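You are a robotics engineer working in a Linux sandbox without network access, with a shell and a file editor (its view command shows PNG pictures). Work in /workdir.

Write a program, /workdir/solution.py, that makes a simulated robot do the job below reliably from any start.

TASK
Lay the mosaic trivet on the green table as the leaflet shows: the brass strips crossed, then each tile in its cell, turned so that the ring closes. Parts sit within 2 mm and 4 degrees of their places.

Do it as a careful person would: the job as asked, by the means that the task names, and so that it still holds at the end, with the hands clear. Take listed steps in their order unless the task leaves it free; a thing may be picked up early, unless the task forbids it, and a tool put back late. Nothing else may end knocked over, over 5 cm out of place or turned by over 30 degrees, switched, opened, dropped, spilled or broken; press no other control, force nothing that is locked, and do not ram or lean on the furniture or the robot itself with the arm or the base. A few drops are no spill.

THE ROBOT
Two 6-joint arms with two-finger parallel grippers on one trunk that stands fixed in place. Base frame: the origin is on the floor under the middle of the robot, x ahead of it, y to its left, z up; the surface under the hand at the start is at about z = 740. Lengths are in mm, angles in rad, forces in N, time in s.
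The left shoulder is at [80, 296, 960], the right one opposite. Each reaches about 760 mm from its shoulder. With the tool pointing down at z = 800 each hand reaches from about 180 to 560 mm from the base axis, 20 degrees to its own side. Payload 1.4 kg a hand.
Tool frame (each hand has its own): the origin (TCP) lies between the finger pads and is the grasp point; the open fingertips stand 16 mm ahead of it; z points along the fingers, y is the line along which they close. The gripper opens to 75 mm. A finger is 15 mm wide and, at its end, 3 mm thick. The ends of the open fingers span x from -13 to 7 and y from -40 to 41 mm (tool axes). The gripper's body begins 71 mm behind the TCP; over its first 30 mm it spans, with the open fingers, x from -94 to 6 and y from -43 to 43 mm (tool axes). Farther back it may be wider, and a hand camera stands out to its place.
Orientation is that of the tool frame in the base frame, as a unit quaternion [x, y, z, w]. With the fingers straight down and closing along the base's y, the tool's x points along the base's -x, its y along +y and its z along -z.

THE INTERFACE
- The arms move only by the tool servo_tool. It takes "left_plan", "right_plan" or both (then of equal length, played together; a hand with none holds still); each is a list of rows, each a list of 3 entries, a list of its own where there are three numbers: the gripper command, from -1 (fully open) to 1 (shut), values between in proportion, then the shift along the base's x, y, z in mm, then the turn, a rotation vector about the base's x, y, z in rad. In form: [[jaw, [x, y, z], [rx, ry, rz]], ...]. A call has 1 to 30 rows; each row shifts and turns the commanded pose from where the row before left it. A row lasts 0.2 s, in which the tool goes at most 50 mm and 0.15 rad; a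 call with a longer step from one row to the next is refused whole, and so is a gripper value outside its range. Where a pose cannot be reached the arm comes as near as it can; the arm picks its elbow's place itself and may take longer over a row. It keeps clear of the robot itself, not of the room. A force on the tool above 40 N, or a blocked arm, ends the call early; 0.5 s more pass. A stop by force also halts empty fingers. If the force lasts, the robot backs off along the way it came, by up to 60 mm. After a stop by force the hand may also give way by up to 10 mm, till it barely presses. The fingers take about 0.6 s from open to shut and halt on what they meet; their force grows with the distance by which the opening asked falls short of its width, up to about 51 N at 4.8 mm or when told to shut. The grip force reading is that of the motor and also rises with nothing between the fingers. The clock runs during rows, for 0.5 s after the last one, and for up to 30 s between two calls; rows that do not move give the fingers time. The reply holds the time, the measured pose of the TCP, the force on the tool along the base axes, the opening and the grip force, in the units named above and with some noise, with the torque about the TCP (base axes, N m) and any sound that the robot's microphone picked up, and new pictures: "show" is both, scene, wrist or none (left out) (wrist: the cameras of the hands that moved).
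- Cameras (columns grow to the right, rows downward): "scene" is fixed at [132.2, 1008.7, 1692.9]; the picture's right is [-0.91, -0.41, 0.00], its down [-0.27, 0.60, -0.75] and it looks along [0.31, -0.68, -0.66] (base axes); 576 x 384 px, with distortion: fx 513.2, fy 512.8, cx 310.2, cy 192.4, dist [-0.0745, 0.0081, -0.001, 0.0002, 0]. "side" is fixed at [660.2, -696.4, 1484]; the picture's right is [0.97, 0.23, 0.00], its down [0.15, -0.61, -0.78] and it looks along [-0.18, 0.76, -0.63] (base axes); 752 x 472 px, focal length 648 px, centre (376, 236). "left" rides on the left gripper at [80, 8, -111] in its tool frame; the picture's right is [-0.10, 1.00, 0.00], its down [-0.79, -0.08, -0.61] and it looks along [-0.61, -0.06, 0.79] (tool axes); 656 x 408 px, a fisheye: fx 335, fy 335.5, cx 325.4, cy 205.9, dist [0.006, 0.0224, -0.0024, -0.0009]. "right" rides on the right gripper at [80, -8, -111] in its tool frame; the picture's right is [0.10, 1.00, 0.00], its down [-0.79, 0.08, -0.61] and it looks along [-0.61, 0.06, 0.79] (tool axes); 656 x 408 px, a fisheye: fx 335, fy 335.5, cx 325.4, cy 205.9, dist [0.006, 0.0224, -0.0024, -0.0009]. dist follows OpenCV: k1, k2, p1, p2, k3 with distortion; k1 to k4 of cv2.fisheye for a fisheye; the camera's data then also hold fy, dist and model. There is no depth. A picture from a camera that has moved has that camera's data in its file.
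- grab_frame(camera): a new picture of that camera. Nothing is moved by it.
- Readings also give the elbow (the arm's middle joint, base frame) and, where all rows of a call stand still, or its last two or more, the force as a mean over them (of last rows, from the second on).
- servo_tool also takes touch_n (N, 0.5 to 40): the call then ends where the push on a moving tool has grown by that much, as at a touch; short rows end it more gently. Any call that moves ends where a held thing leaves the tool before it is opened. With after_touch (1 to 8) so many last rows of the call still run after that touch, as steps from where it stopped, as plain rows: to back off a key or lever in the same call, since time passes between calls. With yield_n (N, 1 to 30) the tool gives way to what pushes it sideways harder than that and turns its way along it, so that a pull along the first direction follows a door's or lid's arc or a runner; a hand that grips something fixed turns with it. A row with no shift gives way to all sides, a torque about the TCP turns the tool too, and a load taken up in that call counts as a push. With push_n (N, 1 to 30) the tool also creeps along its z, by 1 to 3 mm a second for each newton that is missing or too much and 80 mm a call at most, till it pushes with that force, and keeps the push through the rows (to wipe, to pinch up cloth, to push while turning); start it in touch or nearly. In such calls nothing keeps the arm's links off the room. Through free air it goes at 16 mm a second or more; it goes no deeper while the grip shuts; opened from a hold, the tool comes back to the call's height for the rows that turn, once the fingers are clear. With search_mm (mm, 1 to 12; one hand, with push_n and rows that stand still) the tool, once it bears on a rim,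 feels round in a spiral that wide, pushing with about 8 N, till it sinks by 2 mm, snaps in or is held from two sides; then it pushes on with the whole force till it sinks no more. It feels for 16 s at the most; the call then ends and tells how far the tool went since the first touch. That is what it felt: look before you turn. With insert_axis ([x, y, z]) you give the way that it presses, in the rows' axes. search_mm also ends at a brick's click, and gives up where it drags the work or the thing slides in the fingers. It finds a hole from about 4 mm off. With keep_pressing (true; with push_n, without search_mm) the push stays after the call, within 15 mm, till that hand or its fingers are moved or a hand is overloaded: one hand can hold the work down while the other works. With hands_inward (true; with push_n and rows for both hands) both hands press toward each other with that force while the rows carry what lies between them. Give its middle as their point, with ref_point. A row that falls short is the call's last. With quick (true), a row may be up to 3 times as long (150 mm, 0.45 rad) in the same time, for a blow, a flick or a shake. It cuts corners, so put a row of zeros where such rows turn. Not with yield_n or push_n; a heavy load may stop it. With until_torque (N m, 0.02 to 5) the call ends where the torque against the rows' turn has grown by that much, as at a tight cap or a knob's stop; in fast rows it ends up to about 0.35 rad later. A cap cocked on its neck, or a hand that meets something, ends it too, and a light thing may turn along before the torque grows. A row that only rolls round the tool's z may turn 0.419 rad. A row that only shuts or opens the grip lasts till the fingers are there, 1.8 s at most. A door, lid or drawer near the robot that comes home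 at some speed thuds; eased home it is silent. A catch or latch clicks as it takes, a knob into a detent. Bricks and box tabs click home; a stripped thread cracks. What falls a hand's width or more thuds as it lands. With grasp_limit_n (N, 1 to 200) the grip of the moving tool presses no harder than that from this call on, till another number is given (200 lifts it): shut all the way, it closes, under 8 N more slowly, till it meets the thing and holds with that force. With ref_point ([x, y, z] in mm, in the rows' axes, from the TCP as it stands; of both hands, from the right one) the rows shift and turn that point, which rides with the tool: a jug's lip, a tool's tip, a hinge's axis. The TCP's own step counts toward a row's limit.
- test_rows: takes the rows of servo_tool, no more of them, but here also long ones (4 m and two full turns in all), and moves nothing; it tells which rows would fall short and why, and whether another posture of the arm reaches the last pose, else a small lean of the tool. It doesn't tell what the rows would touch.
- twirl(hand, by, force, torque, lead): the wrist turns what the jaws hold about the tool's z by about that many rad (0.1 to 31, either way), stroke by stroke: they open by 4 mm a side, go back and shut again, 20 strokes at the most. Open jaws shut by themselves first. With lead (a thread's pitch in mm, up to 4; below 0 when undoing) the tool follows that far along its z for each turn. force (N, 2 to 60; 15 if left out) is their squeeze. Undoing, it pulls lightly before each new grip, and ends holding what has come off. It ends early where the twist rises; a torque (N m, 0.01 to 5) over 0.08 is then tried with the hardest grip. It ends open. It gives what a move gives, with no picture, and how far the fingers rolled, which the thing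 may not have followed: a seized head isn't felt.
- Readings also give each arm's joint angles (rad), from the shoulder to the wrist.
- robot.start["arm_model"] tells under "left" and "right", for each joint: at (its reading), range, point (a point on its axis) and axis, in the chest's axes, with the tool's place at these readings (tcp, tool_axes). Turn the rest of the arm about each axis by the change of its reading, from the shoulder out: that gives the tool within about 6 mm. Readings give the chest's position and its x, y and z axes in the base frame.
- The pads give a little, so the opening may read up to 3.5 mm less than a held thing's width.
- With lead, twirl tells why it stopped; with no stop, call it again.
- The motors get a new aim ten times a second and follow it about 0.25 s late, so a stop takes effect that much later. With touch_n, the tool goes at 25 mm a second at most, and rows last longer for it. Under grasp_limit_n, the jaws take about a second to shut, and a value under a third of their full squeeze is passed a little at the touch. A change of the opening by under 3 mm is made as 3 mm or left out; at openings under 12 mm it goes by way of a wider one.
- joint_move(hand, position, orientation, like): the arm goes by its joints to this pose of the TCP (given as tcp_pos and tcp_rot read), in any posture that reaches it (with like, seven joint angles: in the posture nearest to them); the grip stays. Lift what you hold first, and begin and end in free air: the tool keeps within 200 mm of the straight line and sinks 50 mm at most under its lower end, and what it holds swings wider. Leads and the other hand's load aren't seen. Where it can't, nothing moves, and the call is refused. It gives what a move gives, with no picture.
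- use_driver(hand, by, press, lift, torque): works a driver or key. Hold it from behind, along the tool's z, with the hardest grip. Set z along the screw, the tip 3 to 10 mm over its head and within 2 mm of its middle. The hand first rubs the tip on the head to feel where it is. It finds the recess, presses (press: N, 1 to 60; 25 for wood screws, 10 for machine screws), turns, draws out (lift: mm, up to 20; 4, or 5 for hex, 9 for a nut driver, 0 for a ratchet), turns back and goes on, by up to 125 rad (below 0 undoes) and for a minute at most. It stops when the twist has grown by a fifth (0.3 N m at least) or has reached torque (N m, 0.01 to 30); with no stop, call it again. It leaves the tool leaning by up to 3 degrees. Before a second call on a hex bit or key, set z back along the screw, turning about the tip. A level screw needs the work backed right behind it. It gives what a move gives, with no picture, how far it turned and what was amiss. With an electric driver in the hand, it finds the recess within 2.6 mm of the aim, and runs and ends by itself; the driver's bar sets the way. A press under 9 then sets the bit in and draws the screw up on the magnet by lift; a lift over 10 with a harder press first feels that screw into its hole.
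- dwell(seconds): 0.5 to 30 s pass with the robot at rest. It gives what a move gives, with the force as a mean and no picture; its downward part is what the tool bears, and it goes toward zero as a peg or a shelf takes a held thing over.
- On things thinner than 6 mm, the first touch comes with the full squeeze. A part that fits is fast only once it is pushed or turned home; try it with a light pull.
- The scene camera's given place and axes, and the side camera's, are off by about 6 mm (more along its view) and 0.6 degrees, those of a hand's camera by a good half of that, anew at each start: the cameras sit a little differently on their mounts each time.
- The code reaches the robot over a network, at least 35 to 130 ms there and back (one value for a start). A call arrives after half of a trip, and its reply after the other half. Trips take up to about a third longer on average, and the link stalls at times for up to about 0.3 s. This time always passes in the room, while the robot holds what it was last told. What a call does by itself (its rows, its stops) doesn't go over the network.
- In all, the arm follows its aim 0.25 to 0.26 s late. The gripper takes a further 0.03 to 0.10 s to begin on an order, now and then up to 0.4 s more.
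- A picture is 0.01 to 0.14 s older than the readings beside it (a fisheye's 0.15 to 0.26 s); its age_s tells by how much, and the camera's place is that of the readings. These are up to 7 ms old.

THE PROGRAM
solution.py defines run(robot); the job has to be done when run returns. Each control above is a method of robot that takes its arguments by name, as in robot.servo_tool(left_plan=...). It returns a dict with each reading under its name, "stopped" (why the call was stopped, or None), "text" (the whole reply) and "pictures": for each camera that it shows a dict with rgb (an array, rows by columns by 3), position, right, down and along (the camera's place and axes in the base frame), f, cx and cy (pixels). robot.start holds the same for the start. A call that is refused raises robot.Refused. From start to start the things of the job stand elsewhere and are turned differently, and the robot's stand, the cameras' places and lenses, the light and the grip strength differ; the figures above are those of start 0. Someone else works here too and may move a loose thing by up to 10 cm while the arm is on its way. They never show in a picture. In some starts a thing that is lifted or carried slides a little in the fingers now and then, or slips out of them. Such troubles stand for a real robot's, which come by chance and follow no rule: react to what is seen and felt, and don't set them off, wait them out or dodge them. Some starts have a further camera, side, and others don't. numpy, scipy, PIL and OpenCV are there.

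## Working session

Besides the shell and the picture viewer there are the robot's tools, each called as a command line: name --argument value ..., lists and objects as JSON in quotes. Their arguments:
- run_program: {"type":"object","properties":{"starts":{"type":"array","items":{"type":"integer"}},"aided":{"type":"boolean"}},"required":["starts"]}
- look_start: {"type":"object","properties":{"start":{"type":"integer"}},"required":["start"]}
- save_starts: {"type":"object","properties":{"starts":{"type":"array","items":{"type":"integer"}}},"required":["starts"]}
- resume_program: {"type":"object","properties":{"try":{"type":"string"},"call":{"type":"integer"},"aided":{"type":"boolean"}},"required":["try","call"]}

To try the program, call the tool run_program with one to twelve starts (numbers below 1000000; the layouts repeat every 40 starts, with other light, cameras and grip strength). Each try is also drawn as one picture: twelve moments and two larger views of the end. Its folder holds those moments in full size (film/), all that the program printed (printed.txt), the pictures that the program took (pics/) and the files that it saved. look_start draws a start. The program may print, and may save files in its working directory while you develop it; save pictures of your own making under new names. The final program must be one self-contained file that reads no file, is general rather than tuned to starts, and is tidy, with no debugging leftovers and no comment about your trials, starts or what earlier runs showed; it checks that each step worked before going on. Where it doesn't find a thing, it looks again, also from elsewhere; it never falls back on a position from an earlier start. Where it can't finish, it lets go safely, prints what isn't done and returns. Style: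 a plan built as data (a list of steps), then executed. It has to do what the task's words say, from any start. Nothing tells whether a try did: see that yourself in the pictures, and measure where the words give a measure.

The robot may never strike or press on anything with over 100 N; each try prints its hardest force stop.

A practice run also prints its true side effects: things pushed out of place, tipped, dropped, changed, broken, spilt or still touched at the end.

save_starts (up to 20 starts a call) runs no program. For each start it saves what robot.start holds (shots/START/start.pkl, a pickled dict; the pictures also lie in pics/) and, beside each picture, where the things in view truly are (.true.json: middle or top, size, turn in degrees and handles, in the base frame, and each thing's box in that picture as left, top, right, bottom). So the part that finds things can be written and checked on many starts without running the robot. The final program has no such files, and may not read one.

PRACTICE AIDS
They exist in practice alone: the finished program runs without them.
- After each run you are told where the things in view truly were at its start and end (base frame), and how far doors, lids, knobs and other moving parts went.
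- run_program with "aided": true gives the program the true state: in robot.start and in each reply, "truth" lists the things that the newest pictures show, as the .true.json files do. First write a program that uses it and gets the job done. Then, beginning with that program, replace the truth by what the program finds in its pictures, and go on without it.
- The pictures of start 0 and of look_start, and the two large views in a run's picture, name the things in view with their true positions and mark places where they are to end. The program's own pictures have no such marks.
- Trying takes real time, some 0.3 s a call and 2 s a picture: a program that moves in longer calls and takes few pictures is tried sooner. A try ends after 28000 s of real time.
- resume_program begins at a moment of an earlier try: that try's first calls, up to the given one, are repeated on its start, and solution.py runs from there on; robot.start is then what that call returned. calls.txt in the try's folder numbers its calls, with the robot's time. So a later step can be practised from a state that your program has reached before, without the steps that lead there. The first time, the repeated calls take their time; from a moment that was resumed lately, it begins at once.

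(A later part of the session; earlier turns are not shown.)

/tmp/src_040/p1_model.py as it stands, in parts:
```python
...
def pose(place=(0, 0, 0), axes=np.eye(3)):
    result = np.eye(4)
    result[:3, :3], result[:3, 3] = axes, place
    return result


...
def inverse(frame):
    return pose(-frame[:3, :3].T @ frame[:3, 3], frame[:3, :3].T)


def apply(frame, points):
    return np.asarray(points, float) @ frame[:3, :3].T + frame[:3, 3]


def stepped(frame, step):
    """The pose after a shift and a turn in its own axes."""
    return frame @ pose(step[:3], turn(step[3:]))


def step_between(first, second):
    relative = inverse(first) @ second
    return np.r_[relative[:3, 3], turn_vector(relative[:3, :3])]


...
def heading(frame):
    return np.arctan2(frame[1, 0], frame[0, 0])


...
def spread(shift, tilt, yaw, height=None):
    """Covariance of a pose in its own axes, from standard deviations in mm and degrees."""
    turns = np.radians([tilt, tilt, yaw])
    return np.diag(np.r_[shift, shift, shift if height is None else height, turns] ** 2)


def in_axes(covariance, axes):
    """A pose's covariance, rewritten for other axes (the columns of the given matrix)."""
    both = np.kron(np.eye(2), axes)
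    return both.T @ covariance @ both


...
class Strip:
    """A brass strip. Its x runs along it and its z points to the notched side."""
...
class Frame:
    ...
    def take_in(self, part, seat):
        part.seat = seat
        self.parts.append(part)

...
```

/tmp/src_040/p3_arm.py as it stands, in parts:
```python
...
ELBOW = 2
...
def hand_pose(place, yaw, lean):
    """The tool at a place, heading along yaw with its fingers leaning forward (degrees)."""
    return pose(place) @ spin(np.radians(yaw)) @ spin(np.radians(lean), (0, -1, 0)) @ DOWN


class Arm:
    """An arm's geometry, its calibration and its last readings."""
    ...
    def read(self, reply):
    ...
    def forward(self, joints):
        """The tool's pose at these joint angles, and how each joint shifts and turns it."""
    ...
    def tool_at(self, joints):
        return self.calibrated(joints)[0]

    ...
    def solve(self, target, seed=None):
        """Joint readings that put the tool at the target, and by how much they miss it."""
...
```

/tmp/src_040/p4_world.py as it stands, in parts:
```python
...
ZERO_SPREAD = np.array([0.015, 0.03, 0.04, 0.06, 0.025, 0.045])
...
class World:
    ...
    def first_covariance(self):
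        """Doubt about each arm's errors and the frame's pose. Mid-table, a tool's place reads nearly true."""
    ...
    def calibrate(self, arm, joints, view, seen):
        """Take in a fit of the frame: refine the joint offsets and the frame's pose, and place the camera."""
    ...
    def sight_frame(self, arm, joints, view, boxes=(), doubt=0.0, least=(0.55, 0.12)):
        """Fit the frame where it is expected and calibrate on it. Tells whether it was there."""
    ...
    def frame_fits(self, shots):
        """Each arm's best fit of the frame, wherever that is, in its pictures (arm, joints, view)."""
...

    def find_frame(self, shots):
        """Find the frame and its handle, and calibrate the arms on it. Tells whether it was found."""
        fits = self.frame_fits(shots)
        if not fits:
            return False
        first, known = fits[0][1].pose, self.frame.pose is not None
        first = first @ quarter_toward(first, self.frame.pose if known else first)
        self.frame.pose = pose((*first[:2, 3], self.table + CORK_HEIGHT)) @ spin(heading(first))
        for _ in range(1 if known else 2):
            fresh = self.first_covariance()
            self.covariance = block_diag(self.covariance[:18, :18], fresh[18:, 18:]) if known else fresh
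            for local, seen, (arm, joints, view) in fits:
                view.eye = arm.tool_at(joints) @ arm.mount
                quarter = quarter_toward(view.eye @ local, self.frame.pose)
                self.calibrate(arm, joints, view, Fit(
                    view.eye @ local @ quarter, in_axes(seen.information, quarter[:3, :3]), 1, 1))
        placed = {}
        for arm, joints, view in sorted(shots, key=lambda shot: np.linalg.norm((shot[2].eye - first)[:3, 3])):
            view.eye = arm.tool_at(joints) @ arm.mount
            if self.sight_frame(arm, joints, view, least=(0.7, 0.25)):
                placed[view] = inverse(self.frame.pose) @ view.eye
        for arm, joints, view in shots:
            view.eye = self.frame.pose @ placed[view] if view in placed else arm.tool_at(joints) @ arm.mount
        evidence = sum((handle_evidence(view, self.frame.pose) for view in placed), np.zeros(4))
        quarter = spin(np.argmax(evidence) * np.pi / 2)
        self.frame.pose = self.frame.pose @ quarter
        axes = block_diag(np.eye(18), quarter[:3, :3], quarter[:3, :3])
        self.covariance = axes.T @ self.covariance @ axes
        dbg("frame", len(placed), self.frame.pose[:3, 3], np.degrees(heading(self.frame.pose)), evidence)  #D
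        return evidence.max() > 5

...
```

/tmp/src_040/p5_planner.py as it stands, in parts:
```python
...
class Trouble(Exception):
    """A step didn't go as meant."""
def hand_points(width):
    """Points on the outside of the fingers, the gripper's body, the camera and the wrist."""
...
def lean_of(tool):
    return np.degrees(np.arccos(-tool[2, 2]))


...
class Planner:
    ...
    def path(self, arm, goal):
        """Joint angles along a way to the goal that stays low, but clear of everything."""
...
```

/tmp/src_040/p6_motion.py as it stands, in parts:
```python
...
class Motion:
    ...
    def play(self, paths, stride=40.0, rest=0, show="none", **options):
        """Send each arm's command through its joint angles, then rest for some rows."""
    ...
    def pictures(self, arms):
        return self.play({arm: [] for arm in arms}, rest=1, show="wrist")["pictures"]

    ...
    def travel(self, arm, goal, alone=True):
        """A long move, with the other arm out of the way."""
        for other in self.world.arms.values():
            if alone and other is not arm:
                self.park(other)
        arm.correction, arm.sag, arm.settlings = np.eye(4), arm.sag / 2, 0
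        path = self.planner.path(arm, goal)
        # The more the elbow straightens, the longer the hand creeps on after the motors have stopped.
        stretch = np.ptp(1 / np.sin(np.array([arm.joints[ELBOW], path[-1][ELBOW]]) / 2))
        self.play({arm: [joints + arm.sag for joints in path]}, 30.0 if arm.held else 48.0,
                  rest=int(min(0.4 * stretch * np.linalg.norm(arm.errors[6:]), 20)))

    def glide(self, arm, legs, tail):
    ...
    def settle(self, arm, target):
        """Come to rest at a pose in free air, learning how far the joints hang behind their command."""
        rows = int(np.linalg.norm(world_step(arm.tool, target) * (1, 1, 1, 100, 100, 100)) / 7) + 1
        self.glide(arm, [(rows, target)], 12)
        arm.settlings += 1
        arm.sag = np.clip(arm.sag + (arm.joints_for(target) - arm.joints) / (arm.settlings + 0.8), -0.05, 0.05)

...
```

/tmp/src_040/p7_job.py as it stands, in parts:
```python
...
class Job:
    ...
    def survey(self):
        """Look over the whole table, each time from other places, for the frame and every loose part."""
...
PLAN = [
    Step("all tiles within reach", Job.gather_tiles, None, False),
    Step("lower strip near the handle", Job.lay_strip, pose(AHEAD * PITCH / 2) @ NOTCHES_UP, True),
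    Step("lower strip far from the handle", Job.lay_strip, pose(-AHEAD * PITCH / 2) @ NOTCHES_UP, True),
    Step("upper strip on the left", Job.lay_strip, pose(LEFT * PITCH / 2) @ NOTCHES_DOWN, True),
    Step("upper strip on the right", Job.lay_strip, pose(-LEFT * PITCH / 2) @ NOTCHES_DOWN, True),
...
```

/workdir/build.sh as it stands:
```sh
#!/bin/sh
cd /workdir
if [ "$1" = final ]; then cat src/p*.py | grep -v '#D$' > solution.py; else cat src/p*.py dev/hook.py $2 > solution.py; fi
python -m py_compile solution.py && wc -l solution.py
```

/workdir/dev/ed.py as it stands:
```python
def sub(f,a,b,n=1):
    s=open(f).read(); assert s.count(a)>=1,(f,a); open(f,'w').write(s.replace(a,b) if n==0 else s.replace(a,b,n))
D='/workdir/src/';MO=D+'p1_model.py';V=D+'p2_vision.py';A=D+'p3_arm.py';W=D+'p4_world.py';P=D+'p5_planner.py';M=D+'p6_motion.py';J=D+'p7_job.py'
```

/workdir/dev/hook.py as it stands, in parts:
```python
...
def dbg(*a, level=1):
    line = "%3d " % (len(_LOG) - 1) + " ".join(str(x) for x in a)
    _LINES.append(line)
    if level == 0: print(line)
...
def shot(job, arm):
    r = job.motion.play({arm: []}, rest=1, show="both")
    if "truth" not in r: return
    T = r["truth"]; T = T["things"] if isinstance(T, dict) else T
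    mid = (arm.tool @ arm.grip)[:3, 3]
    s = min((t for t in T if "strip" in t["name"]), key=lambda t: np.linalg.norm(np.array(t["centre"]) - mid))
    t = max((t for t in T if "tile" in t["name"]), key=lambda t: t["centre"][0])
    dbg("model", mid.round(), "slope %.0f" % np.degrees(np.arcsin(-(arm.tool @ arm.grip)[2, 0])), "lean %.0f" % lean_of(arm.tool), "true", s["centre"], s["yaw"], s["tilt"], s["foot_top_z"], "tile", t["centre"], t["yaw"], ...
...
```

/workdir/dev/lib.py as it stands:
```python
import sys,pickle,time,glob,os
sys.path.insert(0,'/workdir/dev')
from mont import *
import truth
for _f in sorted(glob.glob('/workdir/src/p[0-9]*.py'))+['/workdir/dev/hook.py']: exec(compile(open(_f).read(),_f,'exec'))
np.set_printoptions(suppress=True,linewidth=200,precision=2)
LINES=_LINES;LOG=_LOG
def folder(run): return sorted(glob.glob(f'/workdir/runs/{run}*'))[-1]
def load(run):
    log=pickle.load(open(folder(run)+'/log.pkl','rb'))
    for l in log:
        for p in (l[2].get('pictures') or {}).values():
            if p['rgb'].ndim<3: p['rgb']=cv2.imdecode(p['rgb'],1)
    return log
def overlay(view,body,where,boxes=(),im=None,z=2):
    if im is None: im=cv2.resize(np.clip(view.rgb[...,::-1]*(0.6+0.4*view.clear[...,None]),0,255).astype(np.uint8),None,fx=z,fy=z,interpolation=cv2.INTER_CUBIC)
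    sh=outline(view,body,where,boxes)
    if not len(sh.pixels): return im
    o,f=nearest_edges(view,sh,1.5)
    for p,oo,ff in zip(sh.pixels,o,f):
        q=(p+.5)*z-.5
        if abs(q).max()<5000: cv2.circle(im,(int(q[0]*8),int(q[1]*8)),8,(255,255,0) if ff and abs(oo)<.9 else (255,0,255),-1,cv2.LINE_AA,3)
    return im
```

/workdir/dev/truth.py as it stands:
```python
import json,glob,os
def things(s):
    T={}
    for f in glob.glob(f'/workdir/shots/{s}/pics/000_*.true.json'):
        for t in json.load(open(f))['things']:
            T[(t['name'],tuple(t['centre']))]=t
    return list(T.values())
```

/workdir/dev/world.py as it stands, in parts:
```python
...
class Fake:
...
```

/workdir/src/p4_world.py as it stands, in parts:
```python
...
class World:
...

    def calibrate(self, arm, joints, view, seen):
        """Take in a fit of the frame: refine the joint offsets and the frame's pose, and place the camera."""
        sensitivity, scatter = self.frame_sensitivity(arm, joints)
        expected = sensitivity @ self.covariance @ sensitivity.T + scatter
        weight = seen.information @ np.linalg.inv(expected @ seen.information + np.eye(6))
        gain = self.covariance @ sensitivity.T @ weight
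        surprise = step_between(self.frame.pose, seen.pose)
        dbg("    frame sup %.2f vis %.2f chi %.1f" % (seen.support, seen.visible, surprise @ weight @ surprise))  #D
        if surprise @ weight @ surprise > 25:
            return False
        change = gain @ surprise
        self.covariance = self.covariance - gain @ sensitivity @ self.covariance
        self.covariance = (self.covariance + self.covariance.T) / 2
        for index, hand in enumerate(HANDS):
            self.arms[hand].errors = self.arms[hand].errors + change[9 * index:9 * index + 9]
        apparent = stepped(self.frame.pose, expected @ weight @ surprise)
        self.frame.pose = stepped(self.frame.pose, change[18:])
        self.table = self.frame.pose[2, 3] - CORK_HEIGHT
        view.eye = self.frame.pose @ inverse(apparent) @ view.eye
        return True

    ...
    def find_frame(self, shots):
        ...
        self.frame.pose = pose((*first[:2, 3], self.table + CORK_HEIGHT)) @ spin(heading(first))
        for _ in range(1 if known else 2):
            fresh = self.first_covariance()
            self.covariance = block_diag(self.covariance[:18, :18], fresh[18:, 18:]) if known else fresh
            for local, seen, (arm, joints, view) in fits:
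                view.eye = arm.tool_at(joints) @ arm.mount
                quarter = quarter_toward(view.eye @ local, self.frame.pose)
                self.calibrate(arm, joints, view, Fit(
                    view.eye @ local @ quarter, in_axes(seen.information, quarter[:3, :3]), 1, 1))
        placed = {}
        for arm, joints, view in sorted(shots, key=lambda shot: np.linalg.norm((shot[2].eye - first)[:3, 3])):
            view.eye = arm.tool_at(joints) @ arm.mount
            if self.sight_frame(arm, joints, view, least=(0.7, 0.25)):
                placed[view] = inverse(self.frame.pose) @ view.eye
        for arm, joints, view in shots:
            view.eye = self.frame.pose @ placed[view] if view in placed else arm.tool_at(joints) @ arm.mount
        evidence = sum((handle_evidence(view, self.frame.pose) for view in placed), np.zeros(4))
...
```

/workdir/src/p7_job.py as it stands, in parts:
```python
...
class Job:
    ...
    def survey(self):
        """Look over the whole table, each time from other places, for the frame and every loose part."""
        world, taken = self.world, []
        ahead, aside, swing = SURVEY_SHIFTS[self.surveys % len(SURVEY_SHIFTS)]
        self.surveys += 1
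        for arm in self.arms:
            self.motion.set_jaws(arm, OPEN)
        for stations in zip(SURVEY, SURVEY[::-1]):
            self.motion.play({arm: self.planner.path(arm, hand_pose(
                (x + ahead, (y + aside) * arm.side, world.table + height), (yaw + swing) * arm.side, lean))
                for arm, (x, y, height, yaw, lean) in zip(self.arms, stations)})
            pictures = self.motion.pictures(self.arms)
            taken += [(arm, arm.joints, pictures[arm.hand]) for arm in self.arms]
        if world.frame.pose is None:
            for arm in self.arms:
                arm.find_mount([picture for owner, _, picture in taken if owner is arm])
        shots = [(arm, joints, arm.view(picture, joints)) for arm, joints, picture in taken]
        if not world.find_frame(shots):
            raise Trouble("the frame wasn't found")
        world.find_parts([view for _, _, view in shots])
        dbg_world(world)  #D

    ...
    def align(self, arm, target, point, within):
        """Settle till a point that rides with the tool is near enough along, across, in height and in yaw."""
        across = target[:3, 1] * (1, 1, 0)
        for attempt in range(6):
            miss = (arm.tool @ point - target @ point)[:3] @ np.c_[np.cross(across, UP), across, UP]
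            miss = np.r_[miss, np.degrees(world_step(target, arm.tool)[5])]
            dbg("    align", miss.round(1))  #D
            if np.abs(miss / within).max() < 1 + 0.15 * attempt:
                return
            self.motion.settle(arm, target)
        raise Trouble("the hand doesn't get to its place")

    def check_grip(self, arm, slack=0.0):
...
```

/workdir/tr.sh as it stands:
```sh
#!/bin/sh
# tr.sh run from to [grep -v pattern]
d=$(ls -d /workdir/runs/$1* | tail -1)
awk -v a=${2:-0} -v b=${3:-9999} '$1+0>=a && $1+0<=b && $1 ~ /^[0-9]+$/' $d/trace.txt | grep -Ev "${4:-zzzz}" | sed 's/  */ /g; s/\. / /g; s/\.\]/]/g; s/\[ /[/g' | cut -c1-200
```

View /workdir/view/a.png

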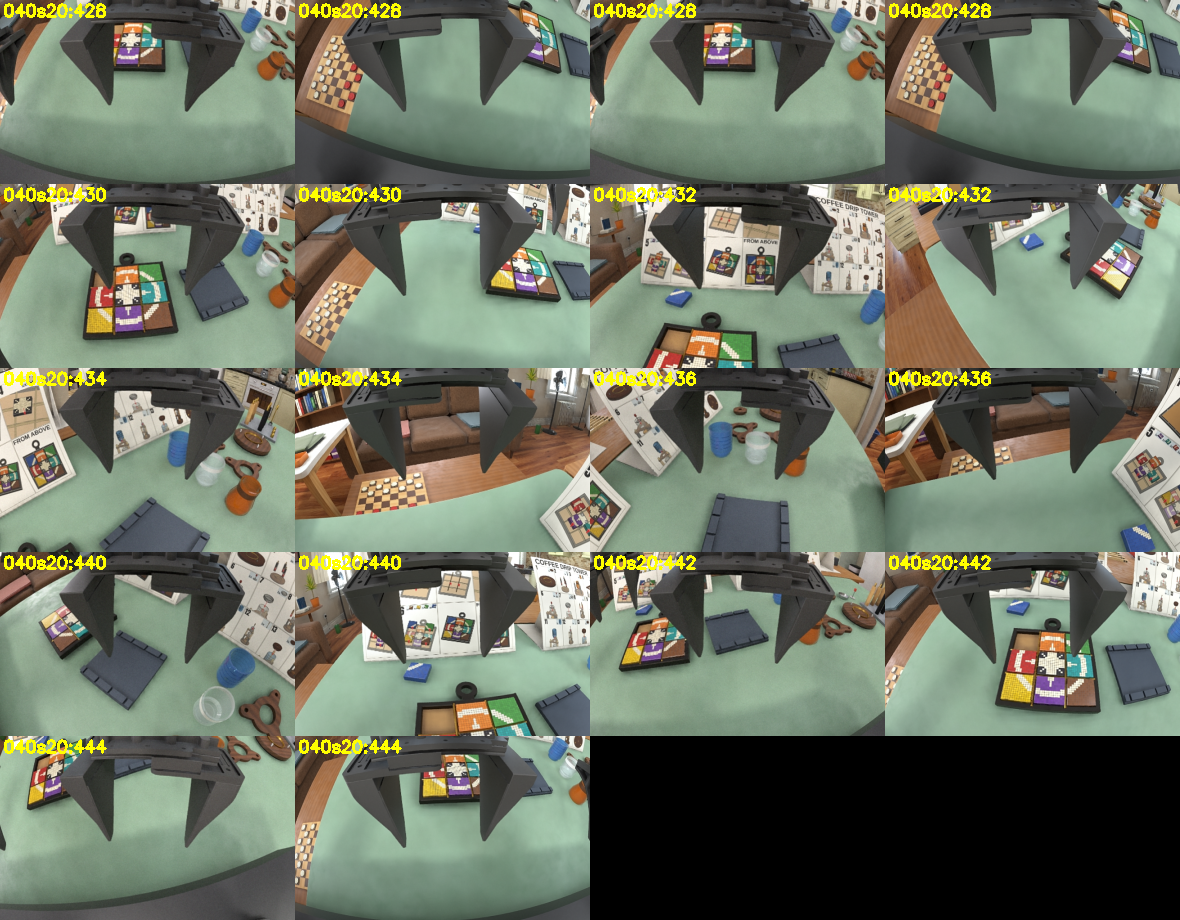

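```bash
cd /workdir/dev; cat gaps.py | head -40; cat > t52.py <<'E'
from lib import *
log=load('040_start22')
FA=pickle.load(open(folder('040_start22')+'/fitargs.pkl','rb'))
f=[f for f in FA if f['origin'][0]==278][0]
arm=Arm(log[0][2],'left')
arm.read(log[278][2]); t278=arm.forward(arm.joints)[0]
tool=f['eye']@inverse(f['origin'][2])
corr=tool@inverse(t278)
for n in (280,283,285):
    arm.read(log[n][2]); T=corr@arm.forward(arm.joints)[0]
    print(n,T[:3,3],lean_of(T),log[n][2]['left_wrist_force'],log[n][2]['left_torque'])
print(np.c_[hand_points(75),apply(T,hand_points(75))].round())
print(f['best'][0][:3,3])
E
python t52.py; ./../tr.sh 040_start22 287 335 'frame sup|errors|strip\?|glide|tiles' | cut -c1-190
```

```text
from lib import *
import collections
names=collections.Counter();R=[]
def corners(t,n=12):
    h=np.array(t['size'][:2])/2;a=np.radians(t['yaw']);s=np.linspace(-1,1,n)
    p=np.r_[np.c_[s,s*0+1],np.c_[s,s*0-1],np.c_[s*0+1,s],np.c_[s*0-1,s]]*h
    return p@np.array([[np.cos(a),np.sin(a)],[-np.sin(a),np.cos(a)]])+t['centre'][:2]
for s in range(30):
    T=truth.things(s)
    if not T: continue
    for t in T: names[(t['name'] if 'tile' not in t['name'] else 'tile',tuple(t['size']))]+=1
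    parts=[t for t in T if 'tile' in t['name'] or 'strip' in t['name']]
    for p in parts:
        for o in T:
            if o is p or o['centre'][2]>900 or o['centre'][2]<735: continue
            if 'strip' in p['name'] and ('strip' in o['name'] or 'rack' in o['name']) and p['centre'][2]>750: continue
            d=np.linalg.norm(corners(p,30)[:,None]-corners(o,30)[None],axis=2).min()
            R.append((round(d),s,'tile' if 'tile' in p['name'] else 'strip','tile' if 'tile' in o['name'] else o['name']))
print([(k,v) for k,v in names.items()])
by=collections.defaultdict(list)
for d,s,a,b in sorted(R): by[a,b].append((d,s))
for k,v in by.items():
    if v[0][0]<90: print(k,v[:8])
280 [643.73  43.15 771.06] 44.83610117516929 [0.6, 0.0, 1.2] [0.03, 0.02, -0.01]
283 [643.04  43.34 769.97] 44.98679644298333 [-0.9, 0.1, 2.8] [0.06, -0.02, 0.04]
285 [644.41  43.8  769.71] 45.122799898437435 [-0.3, -0.8, 4.3] [0.18, 0.03, 0.05]
[[   6.   40.   16.  652.   83.  753.]
 [  -5.   40.   16.  660.   84.  761.]
 [   6.   42.    2.  642.   86.  763.]
 [ -18.   40.    2.  659.   83.  780.]
 [   6.   45.  -11.  633.   89.  772.]
 [ -30.   40.  -11.  658.   84.  798.]
 [   6.   54.  -31.  618.   98.  786.]
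 [   6.   62.  -51.  604.  106.  800.]
 [ -55.   40.  -40.  655.   85.  836.]
 [   6.   43.  -71.  590.   88.  815.]
 [ -45.   43.  -71.  626.   89.  851.]
 [ -94.   43.  -71.  661.   89.  885.]
 [ -94.   14.  -71.  661.   60.  886.]
 [  45.   25. -100.  542.   71.  808.]
 [  92.   22. -104.  506.   67.  777.]
 [  35.   40. -167.  502.   87.  862.]
 [   6.  -40.   16.  651.    3.  755.]
 [  -5.  -40.   16.  659.    3.  763.]
 [   6.  -42.    2.  641.    1.  765.]
 [ -18.  -40.    2.  658.    4.  782.]
 [   6.  -45.  -11.  632.   -1.  774.]
 [ -30.  -40.  -11.  657.    5.  800.]
 [   6.  -54.  -31.  617.   -9.  788.]
 [   6.  -62.  -51.  603.  -17.  803.]
 [ -55.  -40.  -40.  655.    6.  838.]
 [   6.  -43.  -71.  589.    2.  817.]
 [ -45.  -43.  -71.  625.    3.  853.]
 [ -94.  -43.  -71.  660.    3.  887.]
 [ -94.  -14.  -71.  660.   32.  887.]
 [  45.  -25. -100.  542.   21.  809.]
 [  92.  -22. -104.  506.   23.  778.]
 [  35.  -40. -167.  501.    7.  864.]]
[668.46  44.43 745.99]
308 frame 10 [479.4 9.8 751.6] 0.07349710959399222 [40.9 -0.1 -6.7 -13.6]
308 strips []
308 move yellow tile left cost 16.9 False lean 41 back 0 twist 0 from [643 95] to [305 60]
312 part sup 0.82 vis 1.00 [2.5 0.3 2 ] [-0.6 0.5 0.6]
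315 part sup 0.84 vis 0.93 [0.1 -2.5 1 ] [-0.3 -1.1 0.3]
315 align [-3.1 2.6 -6.5 -0.5]
316 align [-3.3 1.4 -6.1 -0.2]
317 align [-1.1 0.8 -1.1 -0.1]
318 width 49.0
324 move yellow tile right cost 9.6 True lean 20 back 0 twist 0 from [305 60] to [425 64]
328 part sup 0.92 vis 1.00 [-6.5 -1.2 3 ] [-0.8 -2 -0.9]
331 part sup 0.80 vis 1.00 [-0.3 1.2 0.1] [-0.1 0.6 0.1]
331 align [-2.5 0.9 -0.4 0 ]
332 width 49.0
335 held sup 0.78 vis 0.75 [-0.4 0.1 0.4] [0.1 0.1 -0.1]
```

```bash
cd /workdir; export PYTHONPATH=dev:$PYTHONPATH; python - <<'E'
from ed import *
sub(W,'''    def find_frame(self, shots):
        """Find the frame and its handle, and calibrate the arms on it. Tells whether it was found."""
        fits = self.frame_fits(shots)
''','''    def place_views(self, shots):
        """Calibrate on each picture that shows the frame where it is thought to be, and give those pictures."""
        placed = {}
        for arm, joints, view in sorted(shots, key=lambda shot: np.linalg.norm((shot[2].eye - self.frame.pose)[:3, 3])):
            view.eye = arm.tool_at(joints) @ arm.mount
            if self.sight_frame(arm, joints, view, least=(0.7, 0.25)):
                placed[view] = inverse(self.frame.pose) @ view.eye
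        for arm, joints, view in shots:
            view.eye = self.frame.pose @ placed[view] if view in placed else arm.tool_at(joints) @ arm.mount
        return list(placed)

    def find_frame(self, shots):
        """Find the frame, looking first where it was if it holds parts. Tells whether it was found."""
        if not self.frame.parts:
            return self.search_frame(shots)
        earlier = self.frame.pose
        self.covariance[18:, 18:] += spread(2, 0.01, 1, 0.01)
        found = len(self.place_views(shots)) > 1 or self.search_frame(shots)
        dbg("frame again", found, self.frame.pose[:3, 3], np.degrees(heading(self.frame.pose)))  #D
        self.frame.pose = self.frame.pose if found else earlier
        return found

    def search_frame(self, shots):
        """Look all over for the frame and its handle, and calibrate the arms on it. Tells whether it was found."""
        fits = self.frame_fits(shots)
''')
sub(W,'''        placed = {}
        for arm, joints, view in sorted(shots, key=lambda shot: np.linalg.norm((shot[2].eye - first)[:3, 3])):
            view.eye = arm.tool_at(joints) @ arm.mount
            if self.sight_frame(arm, joints, view, least=(0.7, 0.25)):
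                placed[view] = inverse(self.frame.pose) @ view.eye
        for arm, joints, view in shots:
            view.eye = self.frame.pose @ placed[view] if view in placed else arm.tool_at(joints) @ arm.mount
        evidence''','''        placed = self.place_views(shots)
        evidence''')
sub(J,'''        for attempt in range(6):
            miss = (arm''','''        for attempt in range(7):
            if attempt:
                self.motion.settle(arm, target)
            miss = (arm''')
sub(J,'''                return
            self.motion.settle(arm, target)
        raise Trouble("the hand doesn't get''','''                return
        raise Trouble("the hand doesn't get''')
E
grep -n "self.table" src/p4_world.py | head -30; cat dev/world.py | head -60
```

```text
223:        self.table = 740.0
284:        self.table = self.frame.pose[2, 3] - CORK_HEIGHT
304:            for _, x, y, angle in frame_candidates(view, self.table)[:2]:
305:                where = pose((x, y, self.table + CORK_HEIGHT)) @ spin(angle)
345:        self.frame.pose = pose((*first[:2, 3], self.table + CORK_HEIGHT)) @ spin(heading(first))
371:            for _, pattern, where in tile_candidates(view, self.table + height, grid, patterns)[:14]:
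398:            middle = self.table + height + STRIP_HALF[1 if flat else 2]
414:        for score, seed in strip_candidates(views, self.table, Grid(2, (150, -600), (820, 500)))[:14]:
442:            self.clutter.note(view, self.table)
from lib import *
# world.py run...: replay a run's first survey and keep the World
class Fake:
    Refused=Exception
    def __init__(s,log): s.log=log;s.start=log[0][2];s.i=0
    def servo_tool(s,show='none',**k):
        if show=='wrist':
            s.i+=1
            while not s.log[s.i][2].get('pictures'): s.i+=1
        return s.log[s.i][2]
if __name__=='__main__':
  for n in sys.argv[1:]:
    del LINES[:];t0=time.time()
    job=Job(Fake(load(n)));job.survey();W=job.world
    pickle.dump(W,open(f'/tmp/w{n.split("start")[1]}.pkl','wb'))
    print(n,'%.0f s'%(time.time()-t0),[c for c,t in W.tiles.items() if t.pose is None],len(W.strips),LINES[-1])
```

```bash
cd /workdir/dev; cat > t53.py <<'E'
from world import *
for run,at,nt in (('040_start20',425,8),('040_start23',362,8),('040_start21',262,2),('040_start22',289,6),('040_start21',160,1)):
    del LINES[:]
    fake=Fake(load(run)); job=Job(fake); job.survey(); W=job.world
    for step in PLAN[1:5+nt]:
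        if isinstance(step.subject,str): W.frame.take_in(W.tiles[step.subject],W.tiles[step.subject].home)
        else: W.frame.take_in(Strip(None),step.subject)
    # first double picture after 'at'
    fake.i=next(i for i in range(at-3,len(fake.log)) if len(fake.log[i][2]['pictures'])==2)-1
    del LINES[:]
    job.survey()
    print(run,[l.split(None,1)[1] for l in LINES if 'frame' in l]); print([l for l in LINES if 'tiles' in l])
E
python t53.py
```

```text
040_start20 ['frame sup 0.88 vis 0.43 chi 2.4', 'frame sup 0.85 vis 0.94 chi 2.0', 'frame sup 0.88 vis 0.81 chi 0.8', 'frame sup 0.82 vis 0.75 chi 25.2', 'frame sup 0.75 vis 0.57 chi 52.0', 'frame sup 0.95 vis 0.54 chi 2.4', 'frame sup 0.82 vis 0.49 chi 3.5', 'frame sup 0.94 vis 0.35 chi 7.0', 'frame again True [484.24   1.98 750.94] -0.47470919161350833']
[" -1 tiles {'black': [671.0, 274.0, 754.0], 'orange': [584.0, 274.0, 752.0], 'red': [626.0, -296.0, 745.0], 'purple': [313.0, 272.0, 755.0], 'teal': [537.0, 162.0, 752.0], 'green': [345.0, 118.0, 745.0], 'blue': [669.0, 113.0, 750.0], 'yellow': [648.0, -192.0, 745.0], 'brown': [436.0, 198.0, 754.0]}"]
040_start23 ['frame sup 0.94 vis 0.45 chi 1.4', 'frame sup 0.93 vis 0.48 chi 1.4', 'frame sup 0.95 vis 0.94 chi 1.1', 'frame sup 0.95 vis 0.90 chi 1.7', 'frame sup 0.93 vis 0.81 chi 0.7', 'frame sup 0.86 vis 0.78 chi 0.4', 'frame sup 0.85 vis 0.58 chi 5.3', 'frame sup 0.81 vis 0.47 chi 2.8', 'frame sup 0.92 vis 0.48 chi 2.8', 'frame sup 0.83 vis 0.49 chi 4.0', 'frame again True [480.36   8.96 751.92] -0.3624930816426973']
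[" -1 tiles {'black': [475.0, 246.0, 743.0], 'orange': [496.0, 161.0, 745.0], 'red': [648.0, -253.0, 746.0], 'purple': [313.0, 296.0, 745.0], 'teal': [344.0, 217.0, 744.0], 'green': [665.0, 51.0, 747.0], 'blue': [339.0, 181.0, 745.0], 'yellow': [594.0, 153.0, 746.0], 'brown': [596.0, 259.0, 744.0]}"]
040_start21 ['frame sup 0.94 vis 0.84 chi 4.9', 'frame sup 0.81 vis 0.89 chi 1.1', 'frame sup 0.98 vis 1.00 chi 1.4', 'frame sup 0.91 vis 0.68 chi 0.6', 'frame sup 0.93 vis 0.45 chi 4.1', 'frame sup 0.86 vis 0.28 chi 3.1', 'frame again True [480.89 -38.63 752.03] -0.23238271012125844']
[" -1 tiles {'black': [461.0, 102.0, 745.0], 'orange': [637.0, 266.0, 745.0], 'red': [645.0, -354.0, 745.0], 'purple': [400.0, 176.0, 745.0], 'teal': [274.0, -118.0, 745.0], 'green': [661.0, 119.0, 747.0], 'blue': [630.0, -230.0, 743.0], 'yellow': [675.0, -80.0, 744.0], 'brown': [550.0, 263.0, 746.0]}"]
040_start22 ['frame sup 0.91 vis 0.37 chi 2.7', 'frame sup 0.95 vis 0.44 chi 1.5', 'frame sup 0.94 vis 0.93 chi 2.8', 'frame sup 0.93 vis 0.90 chi 2.6', 'frame sup 0.94 vis 0.80 chi 0.8', 'frame sup 0.97 vis 0.73 chi 1.0', 'frame sup 0.96 vis 0.52 chi 4.5', 'frame sup 0.80 vis 0.46 chi 4.3', 'frame sup 0.99 vis 0.47 chi 2.3', 'frame sup 0.86 vis 0.41 chi 4.6', 'frame again True [479.12   9.83 751.9 ] -0.09040980619217173']
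[" -1 tiles {'black': [300.0, 78.0, 745.0], 'orange': [500.0, 266.0, 744.0], 'red': [654.0, -303.0, 744.0], 'purple': [635.0, 166.0, 745.0], 'teal': [603.0, 287.0, 746.0], 'green': [338.0, 238.0, 745.0], 'blue': [611.0, -167.0, 745.0], 'yellow': [645.0, 94.0, 745.0], 'brown': [316.0, -2.0, 746.0]}"]
040_start21 ['frame sup 0.97 vis 0.53 chi 3.7', 'frame sup 0.99 vis 0.50 chi 2.3', 'frame sup 0.95 vis 0.89 chi 3.5', 'frame sup 0.98 vis 0.81 chi 1.0', 'frame sup 0.98 vis 0.59 chi 1.4', 'frame sup 0.88 vis 0.55 chi 3.6', 'frame sup 0.96 vis 0.82 chi 2.2', 'frame sup 0.97 vis 0.32 chi 2.5', 'frame sup 0.94 vis 0.58 chi 3.9', 'frame sup 0.93 vis 0.40 chi 3.2', 'frame again True [480.04 -37.96 751.94] -0.40431694182805017']
[" -1 tiles {'black': [461.0, 102.0, 745.0], 'orange': [636.0, 268.0, 747.0], 'red': [645.0, -356.0, 746.0], 'purple': [341.0, 181.0, 746.0], 'teal': [388.0, 283.0, 744.0], 'green': [660.0, 121.0, 747.0], 'blue': [628.0, -233.0, 746.0], 'yellow': [678.0, -80.0, 743.0], 'brown': [549.0, 264.0, 747.0]}"]
```

```bash
cd /workdir; ./tr.sh 040_start20 0 30 'glide|strip\?' | cut -c1-330; grep -h "errors" runs/040_start20/trace.txt;  grep -h "frame sup" runs/040_start20/trace.txt | awk '$NF>12' | tr '\n' ';' | sed 's/  */ /g'; grep -h errors runs/040_*/trace.txt runs/034_*/trace.txt | grep -E '^ *2[0-9] ' | sed 's/  */ /g; s/array//g'
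```

```text
 0 STEP all tiles within reach
 20 frame sup 1.00 vis 1.00 chi 0.6
 20 frame sup 1.00 vis 1.00 chi 12.6
 20 frame sup 1.00 vis 1.00 chi 0.0
 20 frame sup 1.00 vis 1.00 chi 1.0
 20 frame sup 0.81 vis 0.75 chi 7.8
 20 frame sup 0.99 vis 0.64 chi 0.0
 20 frame sup 0.81 vis 0.74 chi 18.3
 20 frame sup 0.99 vis 0.82 chi 1.1
 20 frame sup 0.92 vis 0.31 chi 4.8
 20 frame sup 0.93 vis 0.51 chi 0.6
 20 frame 6 [488.9 1.6 750.8] -0.9028889207586723 [45.6 -5.9 -2.5 -1.6]
 20 strips [[430.0, -317.0, 745.0], [368.0, -155.0, 739.0], [499.0, -218.0, 751.0], [497.0, -256.0, 752.0]]
 20 tiles {'black': [671.0, 274.0, 754.0], 'orange': [581.0, 276.0, 753.0], 'red': [626.0, -296.0, 745.0], 'purple': [313.0, 272.0, 755.0], 'teal': [537.0, 162.0, 752.0], 'green': [345.0, 118.0, 745.0
 20 errors [array([4., 17., -8., 117., 52., -28., 21., -2., 11]), array([-7., 10., -8., -12., 23., -7., -1., -2., 2])]
 20 STEP lower strip near the handle
 23 side 0.88 0.53
 23 side sup 0.88 vis 1.00 notch 2.72 [376.9 -146.4 742.8] [-0.3 57.3]
 26 side 0.88 0.85
 26 side sup 0.88 vis 1.00 notch -1.06 [492.8 -220.3 752.6] [0.2 -1.2]
 28 side 0.78 0.73
 28 side sup 0.78 vis 1.00 notch 0.42 [487.8 -275 738.3] [2.9 1.5]
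 30 side 0.92 0.85
 30 side sup 0.92 vis 1.00 notch -1.21 [497.5 -255.6 752.2] [-0.3 1 ]
 20 errors [array([  4.,  17.,  -8., 117.,  52., -28.,  21.,  -2.,  11.]), array([ -7.,  10.,  -8., -12.,  23.,  -7.,  -1.,  -2.,   2.])]
464 errors [array([  7.,  11., -69., 196.,  39., -15.,  20.,  -1., -18.]), array([  7.,   9.,  -8.,  -3.,  21., -12.,  -4.,  -5.,   2.])]
 20 frame sup 1.00 vis 1.00 chi 12.6; 20 frame sup 0.81 vis 0.74 chi 18.3;120 frame sup 0.67 vis 0.80 chi 24.9;146 frame sup 0.83 vis 0.74 chi 70.9;146 frame sup 0.83 vis 0.74 chi 15.8;155 frame sup 0.96 vis 0.81 chi 20.1;217 frame sup 0.98 vis 0.68 chi 17.8;226 frame sup 0.99 vis 0.72 chi 18.1;260 frame sup 0.90 vis 0.70 chi 13.0;324 frame sup 0.79 vis 0.53 chi 24.3;326 frame sup 0.83 vis 0.59 chi 15.7;333 frame sup 0.86 vis 0.51 chi 17.9;380 frame sup 0.78 vis 0.62 chi 16.6;388 frame sup 0.79 vis 0.71 chi 13.1;444 frame sup 1.00 vis 1.00 chi 68.6;444 frame sup 1.00 vis 1.00 chi 117.7;464 frame sup 1.00 vis 1.00 chi 13.2;464 frame sup 0.92 vis 0.96 chi 20.1;464 frame sup 0.77 vis 0.83 chi 13.7;464 frame sup 0.98 vis 0.41 chi 13.3;490 frame sup 0.86 vis 0.57 chi 13.8; 20 errors [([ 0., 2., -7., -24., 22., -53., -8., -4., 1.]), ([ 1., 3., -4., 14., -5., 55., 2., -5., 1.])]
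 20 errors [([ -7., -6., 10., -1., -25., -57., 5., 1., -0.]), ([ -0., 9., 50., -41., 16., -47., 3., 3., 17.])]
 20 errors [([ 4., 17., -8., 117., 52., -28., 21., -2., 11.]), ([ -7., 10., -8., -12., 23., -7., -1., -2., 2.])]
 20 errors [([ -8., -1., -6., -48., -43., 48., -11., 10., 1.]), ([ -4., 9., -5., 52., -26., -77., 10., -1., -0.])]
 20 errors [([-9., 2., 3., -2., -9., 18., 2., 1., 2.]), ([ -6., 11., 3., 28., -14., 21., 8., -2., 5.])]
 20 errors [([ 0., 1., 7., 28., -13., -19., 11., 3., 1.]), ([ 5., 4., -5., 31., 48., -58., 4., 7., -0.])]
 20 errors [([-1., -7., 7., 14., -8., -5., 6., 2., -1.]), ([ 1., 6., -12., 24., 29., 18., 1., 2., 1.])]
 20 errors [([ 1., 1., 2., -28., 32., 25., -8., -4., 4.]), ([ -2., -0., -22., -69., 1., -33., -22., -0., -2.])]
 20 errors [([ 2., 7., 7., 19., 18., -51., 8., -2., 5.]), ([ 4., 1., -1., 33., 20., -41., 7., 1., -0.])]
 20 errors [([ 1., 0., 8., 6., 9., -19., 5., 2., 3.]), ([ 5., 5., 5., 59., 43., -78., 14., 6., 2.])]
 20 errors [([-0., 4., -2., 13., 18., 11., 2., -1., 2.]), ([ -1., -3., 7., 21., -21., -48., 7., -2., -0.])]
 20 errors [([ -3., 2., 2., -16., -29., 20., -1., 6., 3.]), ([ 3., 9., -18., -16., 50., 40., -12., 4., 0.])]
```

```bash
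cd /workdir; export PYTHONPATH=dev:$PYTHONPATH; python - <<'E'
from ed import *
sub(W,'''        self.covariance[18:, 18:] += spread(2, 0.01, 1, 0.01)
''','''        self.covariance += 0.04 * self.first_covariance()
''')
sub(W,'''    def calibrate(self, arm, joints, view, seen):''','''    def calibrate(self, arm, joints, view, seen, most_surprise=25):''')
sub(W,'''        if surprise @ weight @ surprise > 25:
            return False
        change''','''        if surprise @ weight @ surprise > most_surprise:
            return False
        change''')
sub(W,'''                    view.eye @ local @ quarter, in_axes(seen.information, quarter[:3, :3]), 1, 1))''','''                    view.eye @ local @ quarter, in_axes(seen.information, quarter[:3, :3]), 1, 1), 45)''')
E
cd dev; python t53.py | grep -v tiles | sed 's/frame sup//g'; cd ..; ./build.sh
```

```text
040_start20 [' 0.88 vis 0.43 chi 1.3', ' 1.00 vis 0.34 chi 55.5', ' 0.84 vis 0.91 chi 68.2', ' 0.85 vis 0.94 chi 1.2', ' 0.88 vis 0.81 chi 0.9', ' 0.78 vis 0.75 chi 12.4', ' 0.85 vis 0.57 chi 29.6', ' 0.95 vis 0.54 chi 3.3', ' 0.81 vis 0.49 chi 3.4', ' 0.87 vis 0.35 chi 3.9', 'frame again True [482.36   3.57 751.02] -0.387615470973438']
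040_start23 [' 0.94 vis 0.45 chi 0.9', ' 0.93 vis 0.48 chi 0.8', ' 0.95 vis 0.94 chi 0.9', ' 0.95 vis 0.90 chi 1.2', ' 0.93 vis 0.81 chi 0.8', ' 0.86 vis 0.78 chi 0.5', ' 0.85 vis 0.58 chi 5.7', ' 0.81 vis 0.46 chi 2.8', ' 0.93 vis 0.48 chi 2.9', ' 0.83 vis 0.49 chi 4.1', 'frame again True [480.18   9.12 751.94] -0.35774138234865344']
040_start21 [' 0.94 vis 0.84 chi 2.1', ' 0.82 vis 0.89 chi 1.4', ' 0.98 vis 1.00 chi 1.5', ' 0.91 vis 0.68 chi 0.6', ' 0.93 vis 0.45 chi 4.1', ' 0.86 vis 0.28 chi 3.8', 'frame again True [480.63 -38.53 752.04] -0.1709963535850864']
040_start22 [' 0.90 vis 0.37 chi 1.9', ' 0.95 vis 0.44 chi 0.7', ' 0.94 vis 0.92 chi 1.7', ' 0.92 vis 0.90 chi 2.6', ' 0.95 vis 0.80 chi 0.7', ' 0.96 vis 0.73 chi 1.6', ' 0.96 vis 0.52 chi 4.7', ' 0.80 vis 0.46 chi 4.0', ' 0.99 vis 0.47 chi 2.5', ' 0.88 vis 0.41 chi 5.0', 'frame again True [479.03  10.07 751.92] -0.09176503707433638']
040_start21 [' 0.97 vis 0.53 chi 1.4', ' 0.99 vis 0.50 chi 1.8', ' 0.97 vis 0.89 chi 3.2', ' 0.96 vis 0.82 chi 2.0', ' 0.98 vis 0.59 chi 1.5', ' 0.87 vis 0.55 chi 3.4', ' 0.96 vis 0.82 chi 3.0', ' 0.97 vis 0.32 chi 1.9', ' 0.94 vis 0.58 chi 3.9', ' 0.93 vis 0.40 chi 3.2', 'frame again True [479.89 -37.64 751.9 ] -0.3913439978992119']
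2294 solution.py
```

```bash
cd /workdir/dev; cat > t54.py <<'E'
from lib import *
from scipy.optimize import least_squares
run,hand=sys.argv[1:3]; centre=np.array([float(sys.argv[3]),float(sys.argv[4]),752.])
log=pickle.load(open(folder(run)+'/log.pkl','rb'))
for p in log[0][2]['pictures'].values(): p['rgb']=cv2.imdecode(p['rgb'],1)
FA=[f for f in pickle.load(open(folder(run)+'/fitargs.pkl','rb')) if f['kind'][0]=='frame' and f['origin'][1]==hand and f['by'][0]=='sight_frame' and f['best'][2]>0.78 and f['best'][3]>0.4]
arm=Arm(log[0][2],hand); D=[]
for f in FA:
    arm.read(log[f['origin'][0]][2])
    local=inverse(f['origin'][2])  # camera -> tool
    toolframe=f['origin'][2]@inverse(f['eye'])@f['best'][0]
    D.append((f['origin'][0],arm.joints.copy(),toolframe,f['best'][1],log[f['origin'][0]][2][hand+'_wrist_force']))
F=pose(centre)
def res(x,raw=False):
    arm.errors=x[:9]; out=[]
    for n,q,tf,info,_ in D:
        s=step_between(F,arm.tool_at(q)@stepped(np.eye(4),x[9:15])@tf)
        if raw: out.append(np.r_[n,s[:3],np.degrees(s[3:]),q]);continue
        C=np.linalg.inv(info+1e-6*np.eye(6))+spread(2,0.5,0.5)
        out.append(np.linalg.solve(np.linalg.cholesky(C),s))
    if raw: return np.array(out)
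    return np.r_[np.concatenate(out),x[:6]/ZERO_SPREAD/2,x[6:9]/30,x[9:12]/0.01,x[12:]/1e-4]
r=least_squares(res,np.zeros(15),loss='soft_l1',x_scale=np.r_[[.01]*6,[1]*6,[.01]*3])
print(r.x[:6]*1000,r.x[6:]); print(res(r.x,True).round(1))
E
python t54.py 040_start20 left 480 10
```

```text
[  6.04  -3.24 -52.27 190.69  38.93 -22.11] [ 24.47  -0.27 -22.43   0.    -0.     0.     0.    -0.     0.  ]
[[ 16.    2.9  -9.1 -11.2   0.1   0.2  -0.2   0.4   0.9   0.9   1.    1.6   0.1]
 [ 18.    2.2  -2.9 -10.8  -0.5   1.   -0.8   0.5   0.8   1.    1.3   1.6   0.4]
 [146.    0.2  -0.6  -1.2  -0.1   0.1  -0.1   0.6   0.8   1.5   0.5   1.2  -0.9]
 [146.    0.1  -0.2  -1.   -0.2  -0.1  -0.1   0.6   0.8   1.5   0.5   1.2  -0.9]
 [155.   -0.3  -1.1  -0.1  -0.4  -0.1  -0.1   0.8   0.6   1.7   0.3   1.9   0.7]
 [217.   -0.2  -0.6   0.1  -0.2  -0.1  -0.1   0.7   0.7   1.6   0.3   1.9   0.7]
 [219.    0.7  -0.   -0.6  -0.2  -0.1   0.    0.7   0.7   1.6   0.3   2.    0.6]
 [226.    1.2   1.9   0.7  -0.3  -0.1   0.2   0.7   0.7   1.5   0.3   1.9   0.7]
 [324.   -0.1  -1.1   1.2   0.3   0.3   0.2   0.6   1.    1.    0.7   1.8   0.6]
 [326.    0.1  -0.1   1.3   0.2  -0.1   0.1   0.6   1.    1.1   0.6   1.9   0.6]
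 [333.   -0.4  -0.2   2.3   0.2  -0.2   0.3   0.6   1.    1.    0.7   1.8   0.6]
 [344.   -1.1  -0.3   0.4  -0.   -0.    0.2   0.9   0.7   1.5   0.5   2.    0.8]
 [346.   -0.4  -0.6   1.1  -0.2  -0.2   0.2   0.9   0.8   1.5   0.4   2.    0.9]
 [352.   -0.9  -0.5   2.2  -0.2  -0.2   0.1   0.9   0.7   1.5   0.5   1.9   0.8]
 [380.    0.6   2.   -1.4  -0.    0.2   0.1   0.6   0.6   1.7   0.4   1.6   0.6]
 [388.   -0.6   2.   -0.1   0.1   0.4  -0.1   0.6   0.7   1.6   0.6   1.6   0.6]
 [460.   -3.3   2.8   1.   -0.5  -0.   -0.5   0.3   0.8   1.    0.9   1.4  -0.4]
 [490.   -0.7   0.6  -0.8   0.3   0.2  -0.    0.5   0.8   1.4   0.4   1.7   0.5]
 [492.    0.7   0.8  -1.    0.3   0.2   0.1   0.5   0.8   1.5   0.3   1.7   0.5]
 [498.   -0.2   2.    1.3   0.2   0.2   0.2   0.5   0.8   1.3   0.5   1.7   0.5]]
```

```bash
cd /workdir; export PYTHONPATH=dev:$PYTHONPATH; python - <<'E'
from ed import *
sub(M,'''        # The more the elbow straightens, the longer the hand creeps on after the motors have stopped.
        stretch = np.ptp(1 / np.sin(np.array([arm.joints[ELBOW], path[-1][ELBOW]]) / 2))
        self.play({arm: [joints + arm.sag for joints in path]}, 30.0 if arm.held else 48.0,
                  rest=int(min(0.4 * stretch * np.linalg.norm(arm.errors[6:]), 20)))
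''','''        self.play({arm: [joints + arm.sag for joints in path]}, 30.0 if arm.held else 48.0, self.creep(arm, path))

    def travel_together(self, goals):
        """A long move of both arms, each on its own side."""
        paths = {arm: self.planner.path(arm, goal) for arm, goal in goals.items()}
        self.play(paths, rest=max(self.creep(arm, path) for arm, path in paths.items()))

    @staticmethod
    def creep(arm, path):
        """For how many rows the hand creeps on after the motors have stopped: more as the elbow straightens."""
        stretch = np.ptp(1 / np.sin(np.array([arm.joints[ELBOW], path[-1][ELBOW]]) / 2))
        return int(min(0.4 * stretch * (np.linalg.norm(arm.errors[6:]) or 35), 20))
''')
sub(J,'''            self.motion.play({arm: self.planner.path(arm, hand_pose(
                (x + ahead, (y + aside) * arm.side, world.table + height), (yaw + swing) * arm.side, lean))
                for arm, (x, y, height, yaw, lean) in zip(self.arms, stations)})
''','''            self.motion.travel_together({
                arm: hand_pose((x + ahead, (y + aside) * arm.side, world.table + height), (yaw + swing) * arm.side, lean)
                for arm, (x, y, height, yaw, lean) in zip(self.arms, stations)})
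''')
E
grep -n "def play" src/p6_motion.py; ./build.sh; rm -rf /tmp/src_041; cp -r src /tmp/src_041
```

```text
16:    def play(self, paths, stride=40.0, rest=0, show="none", **options):
2302 solution.py
```

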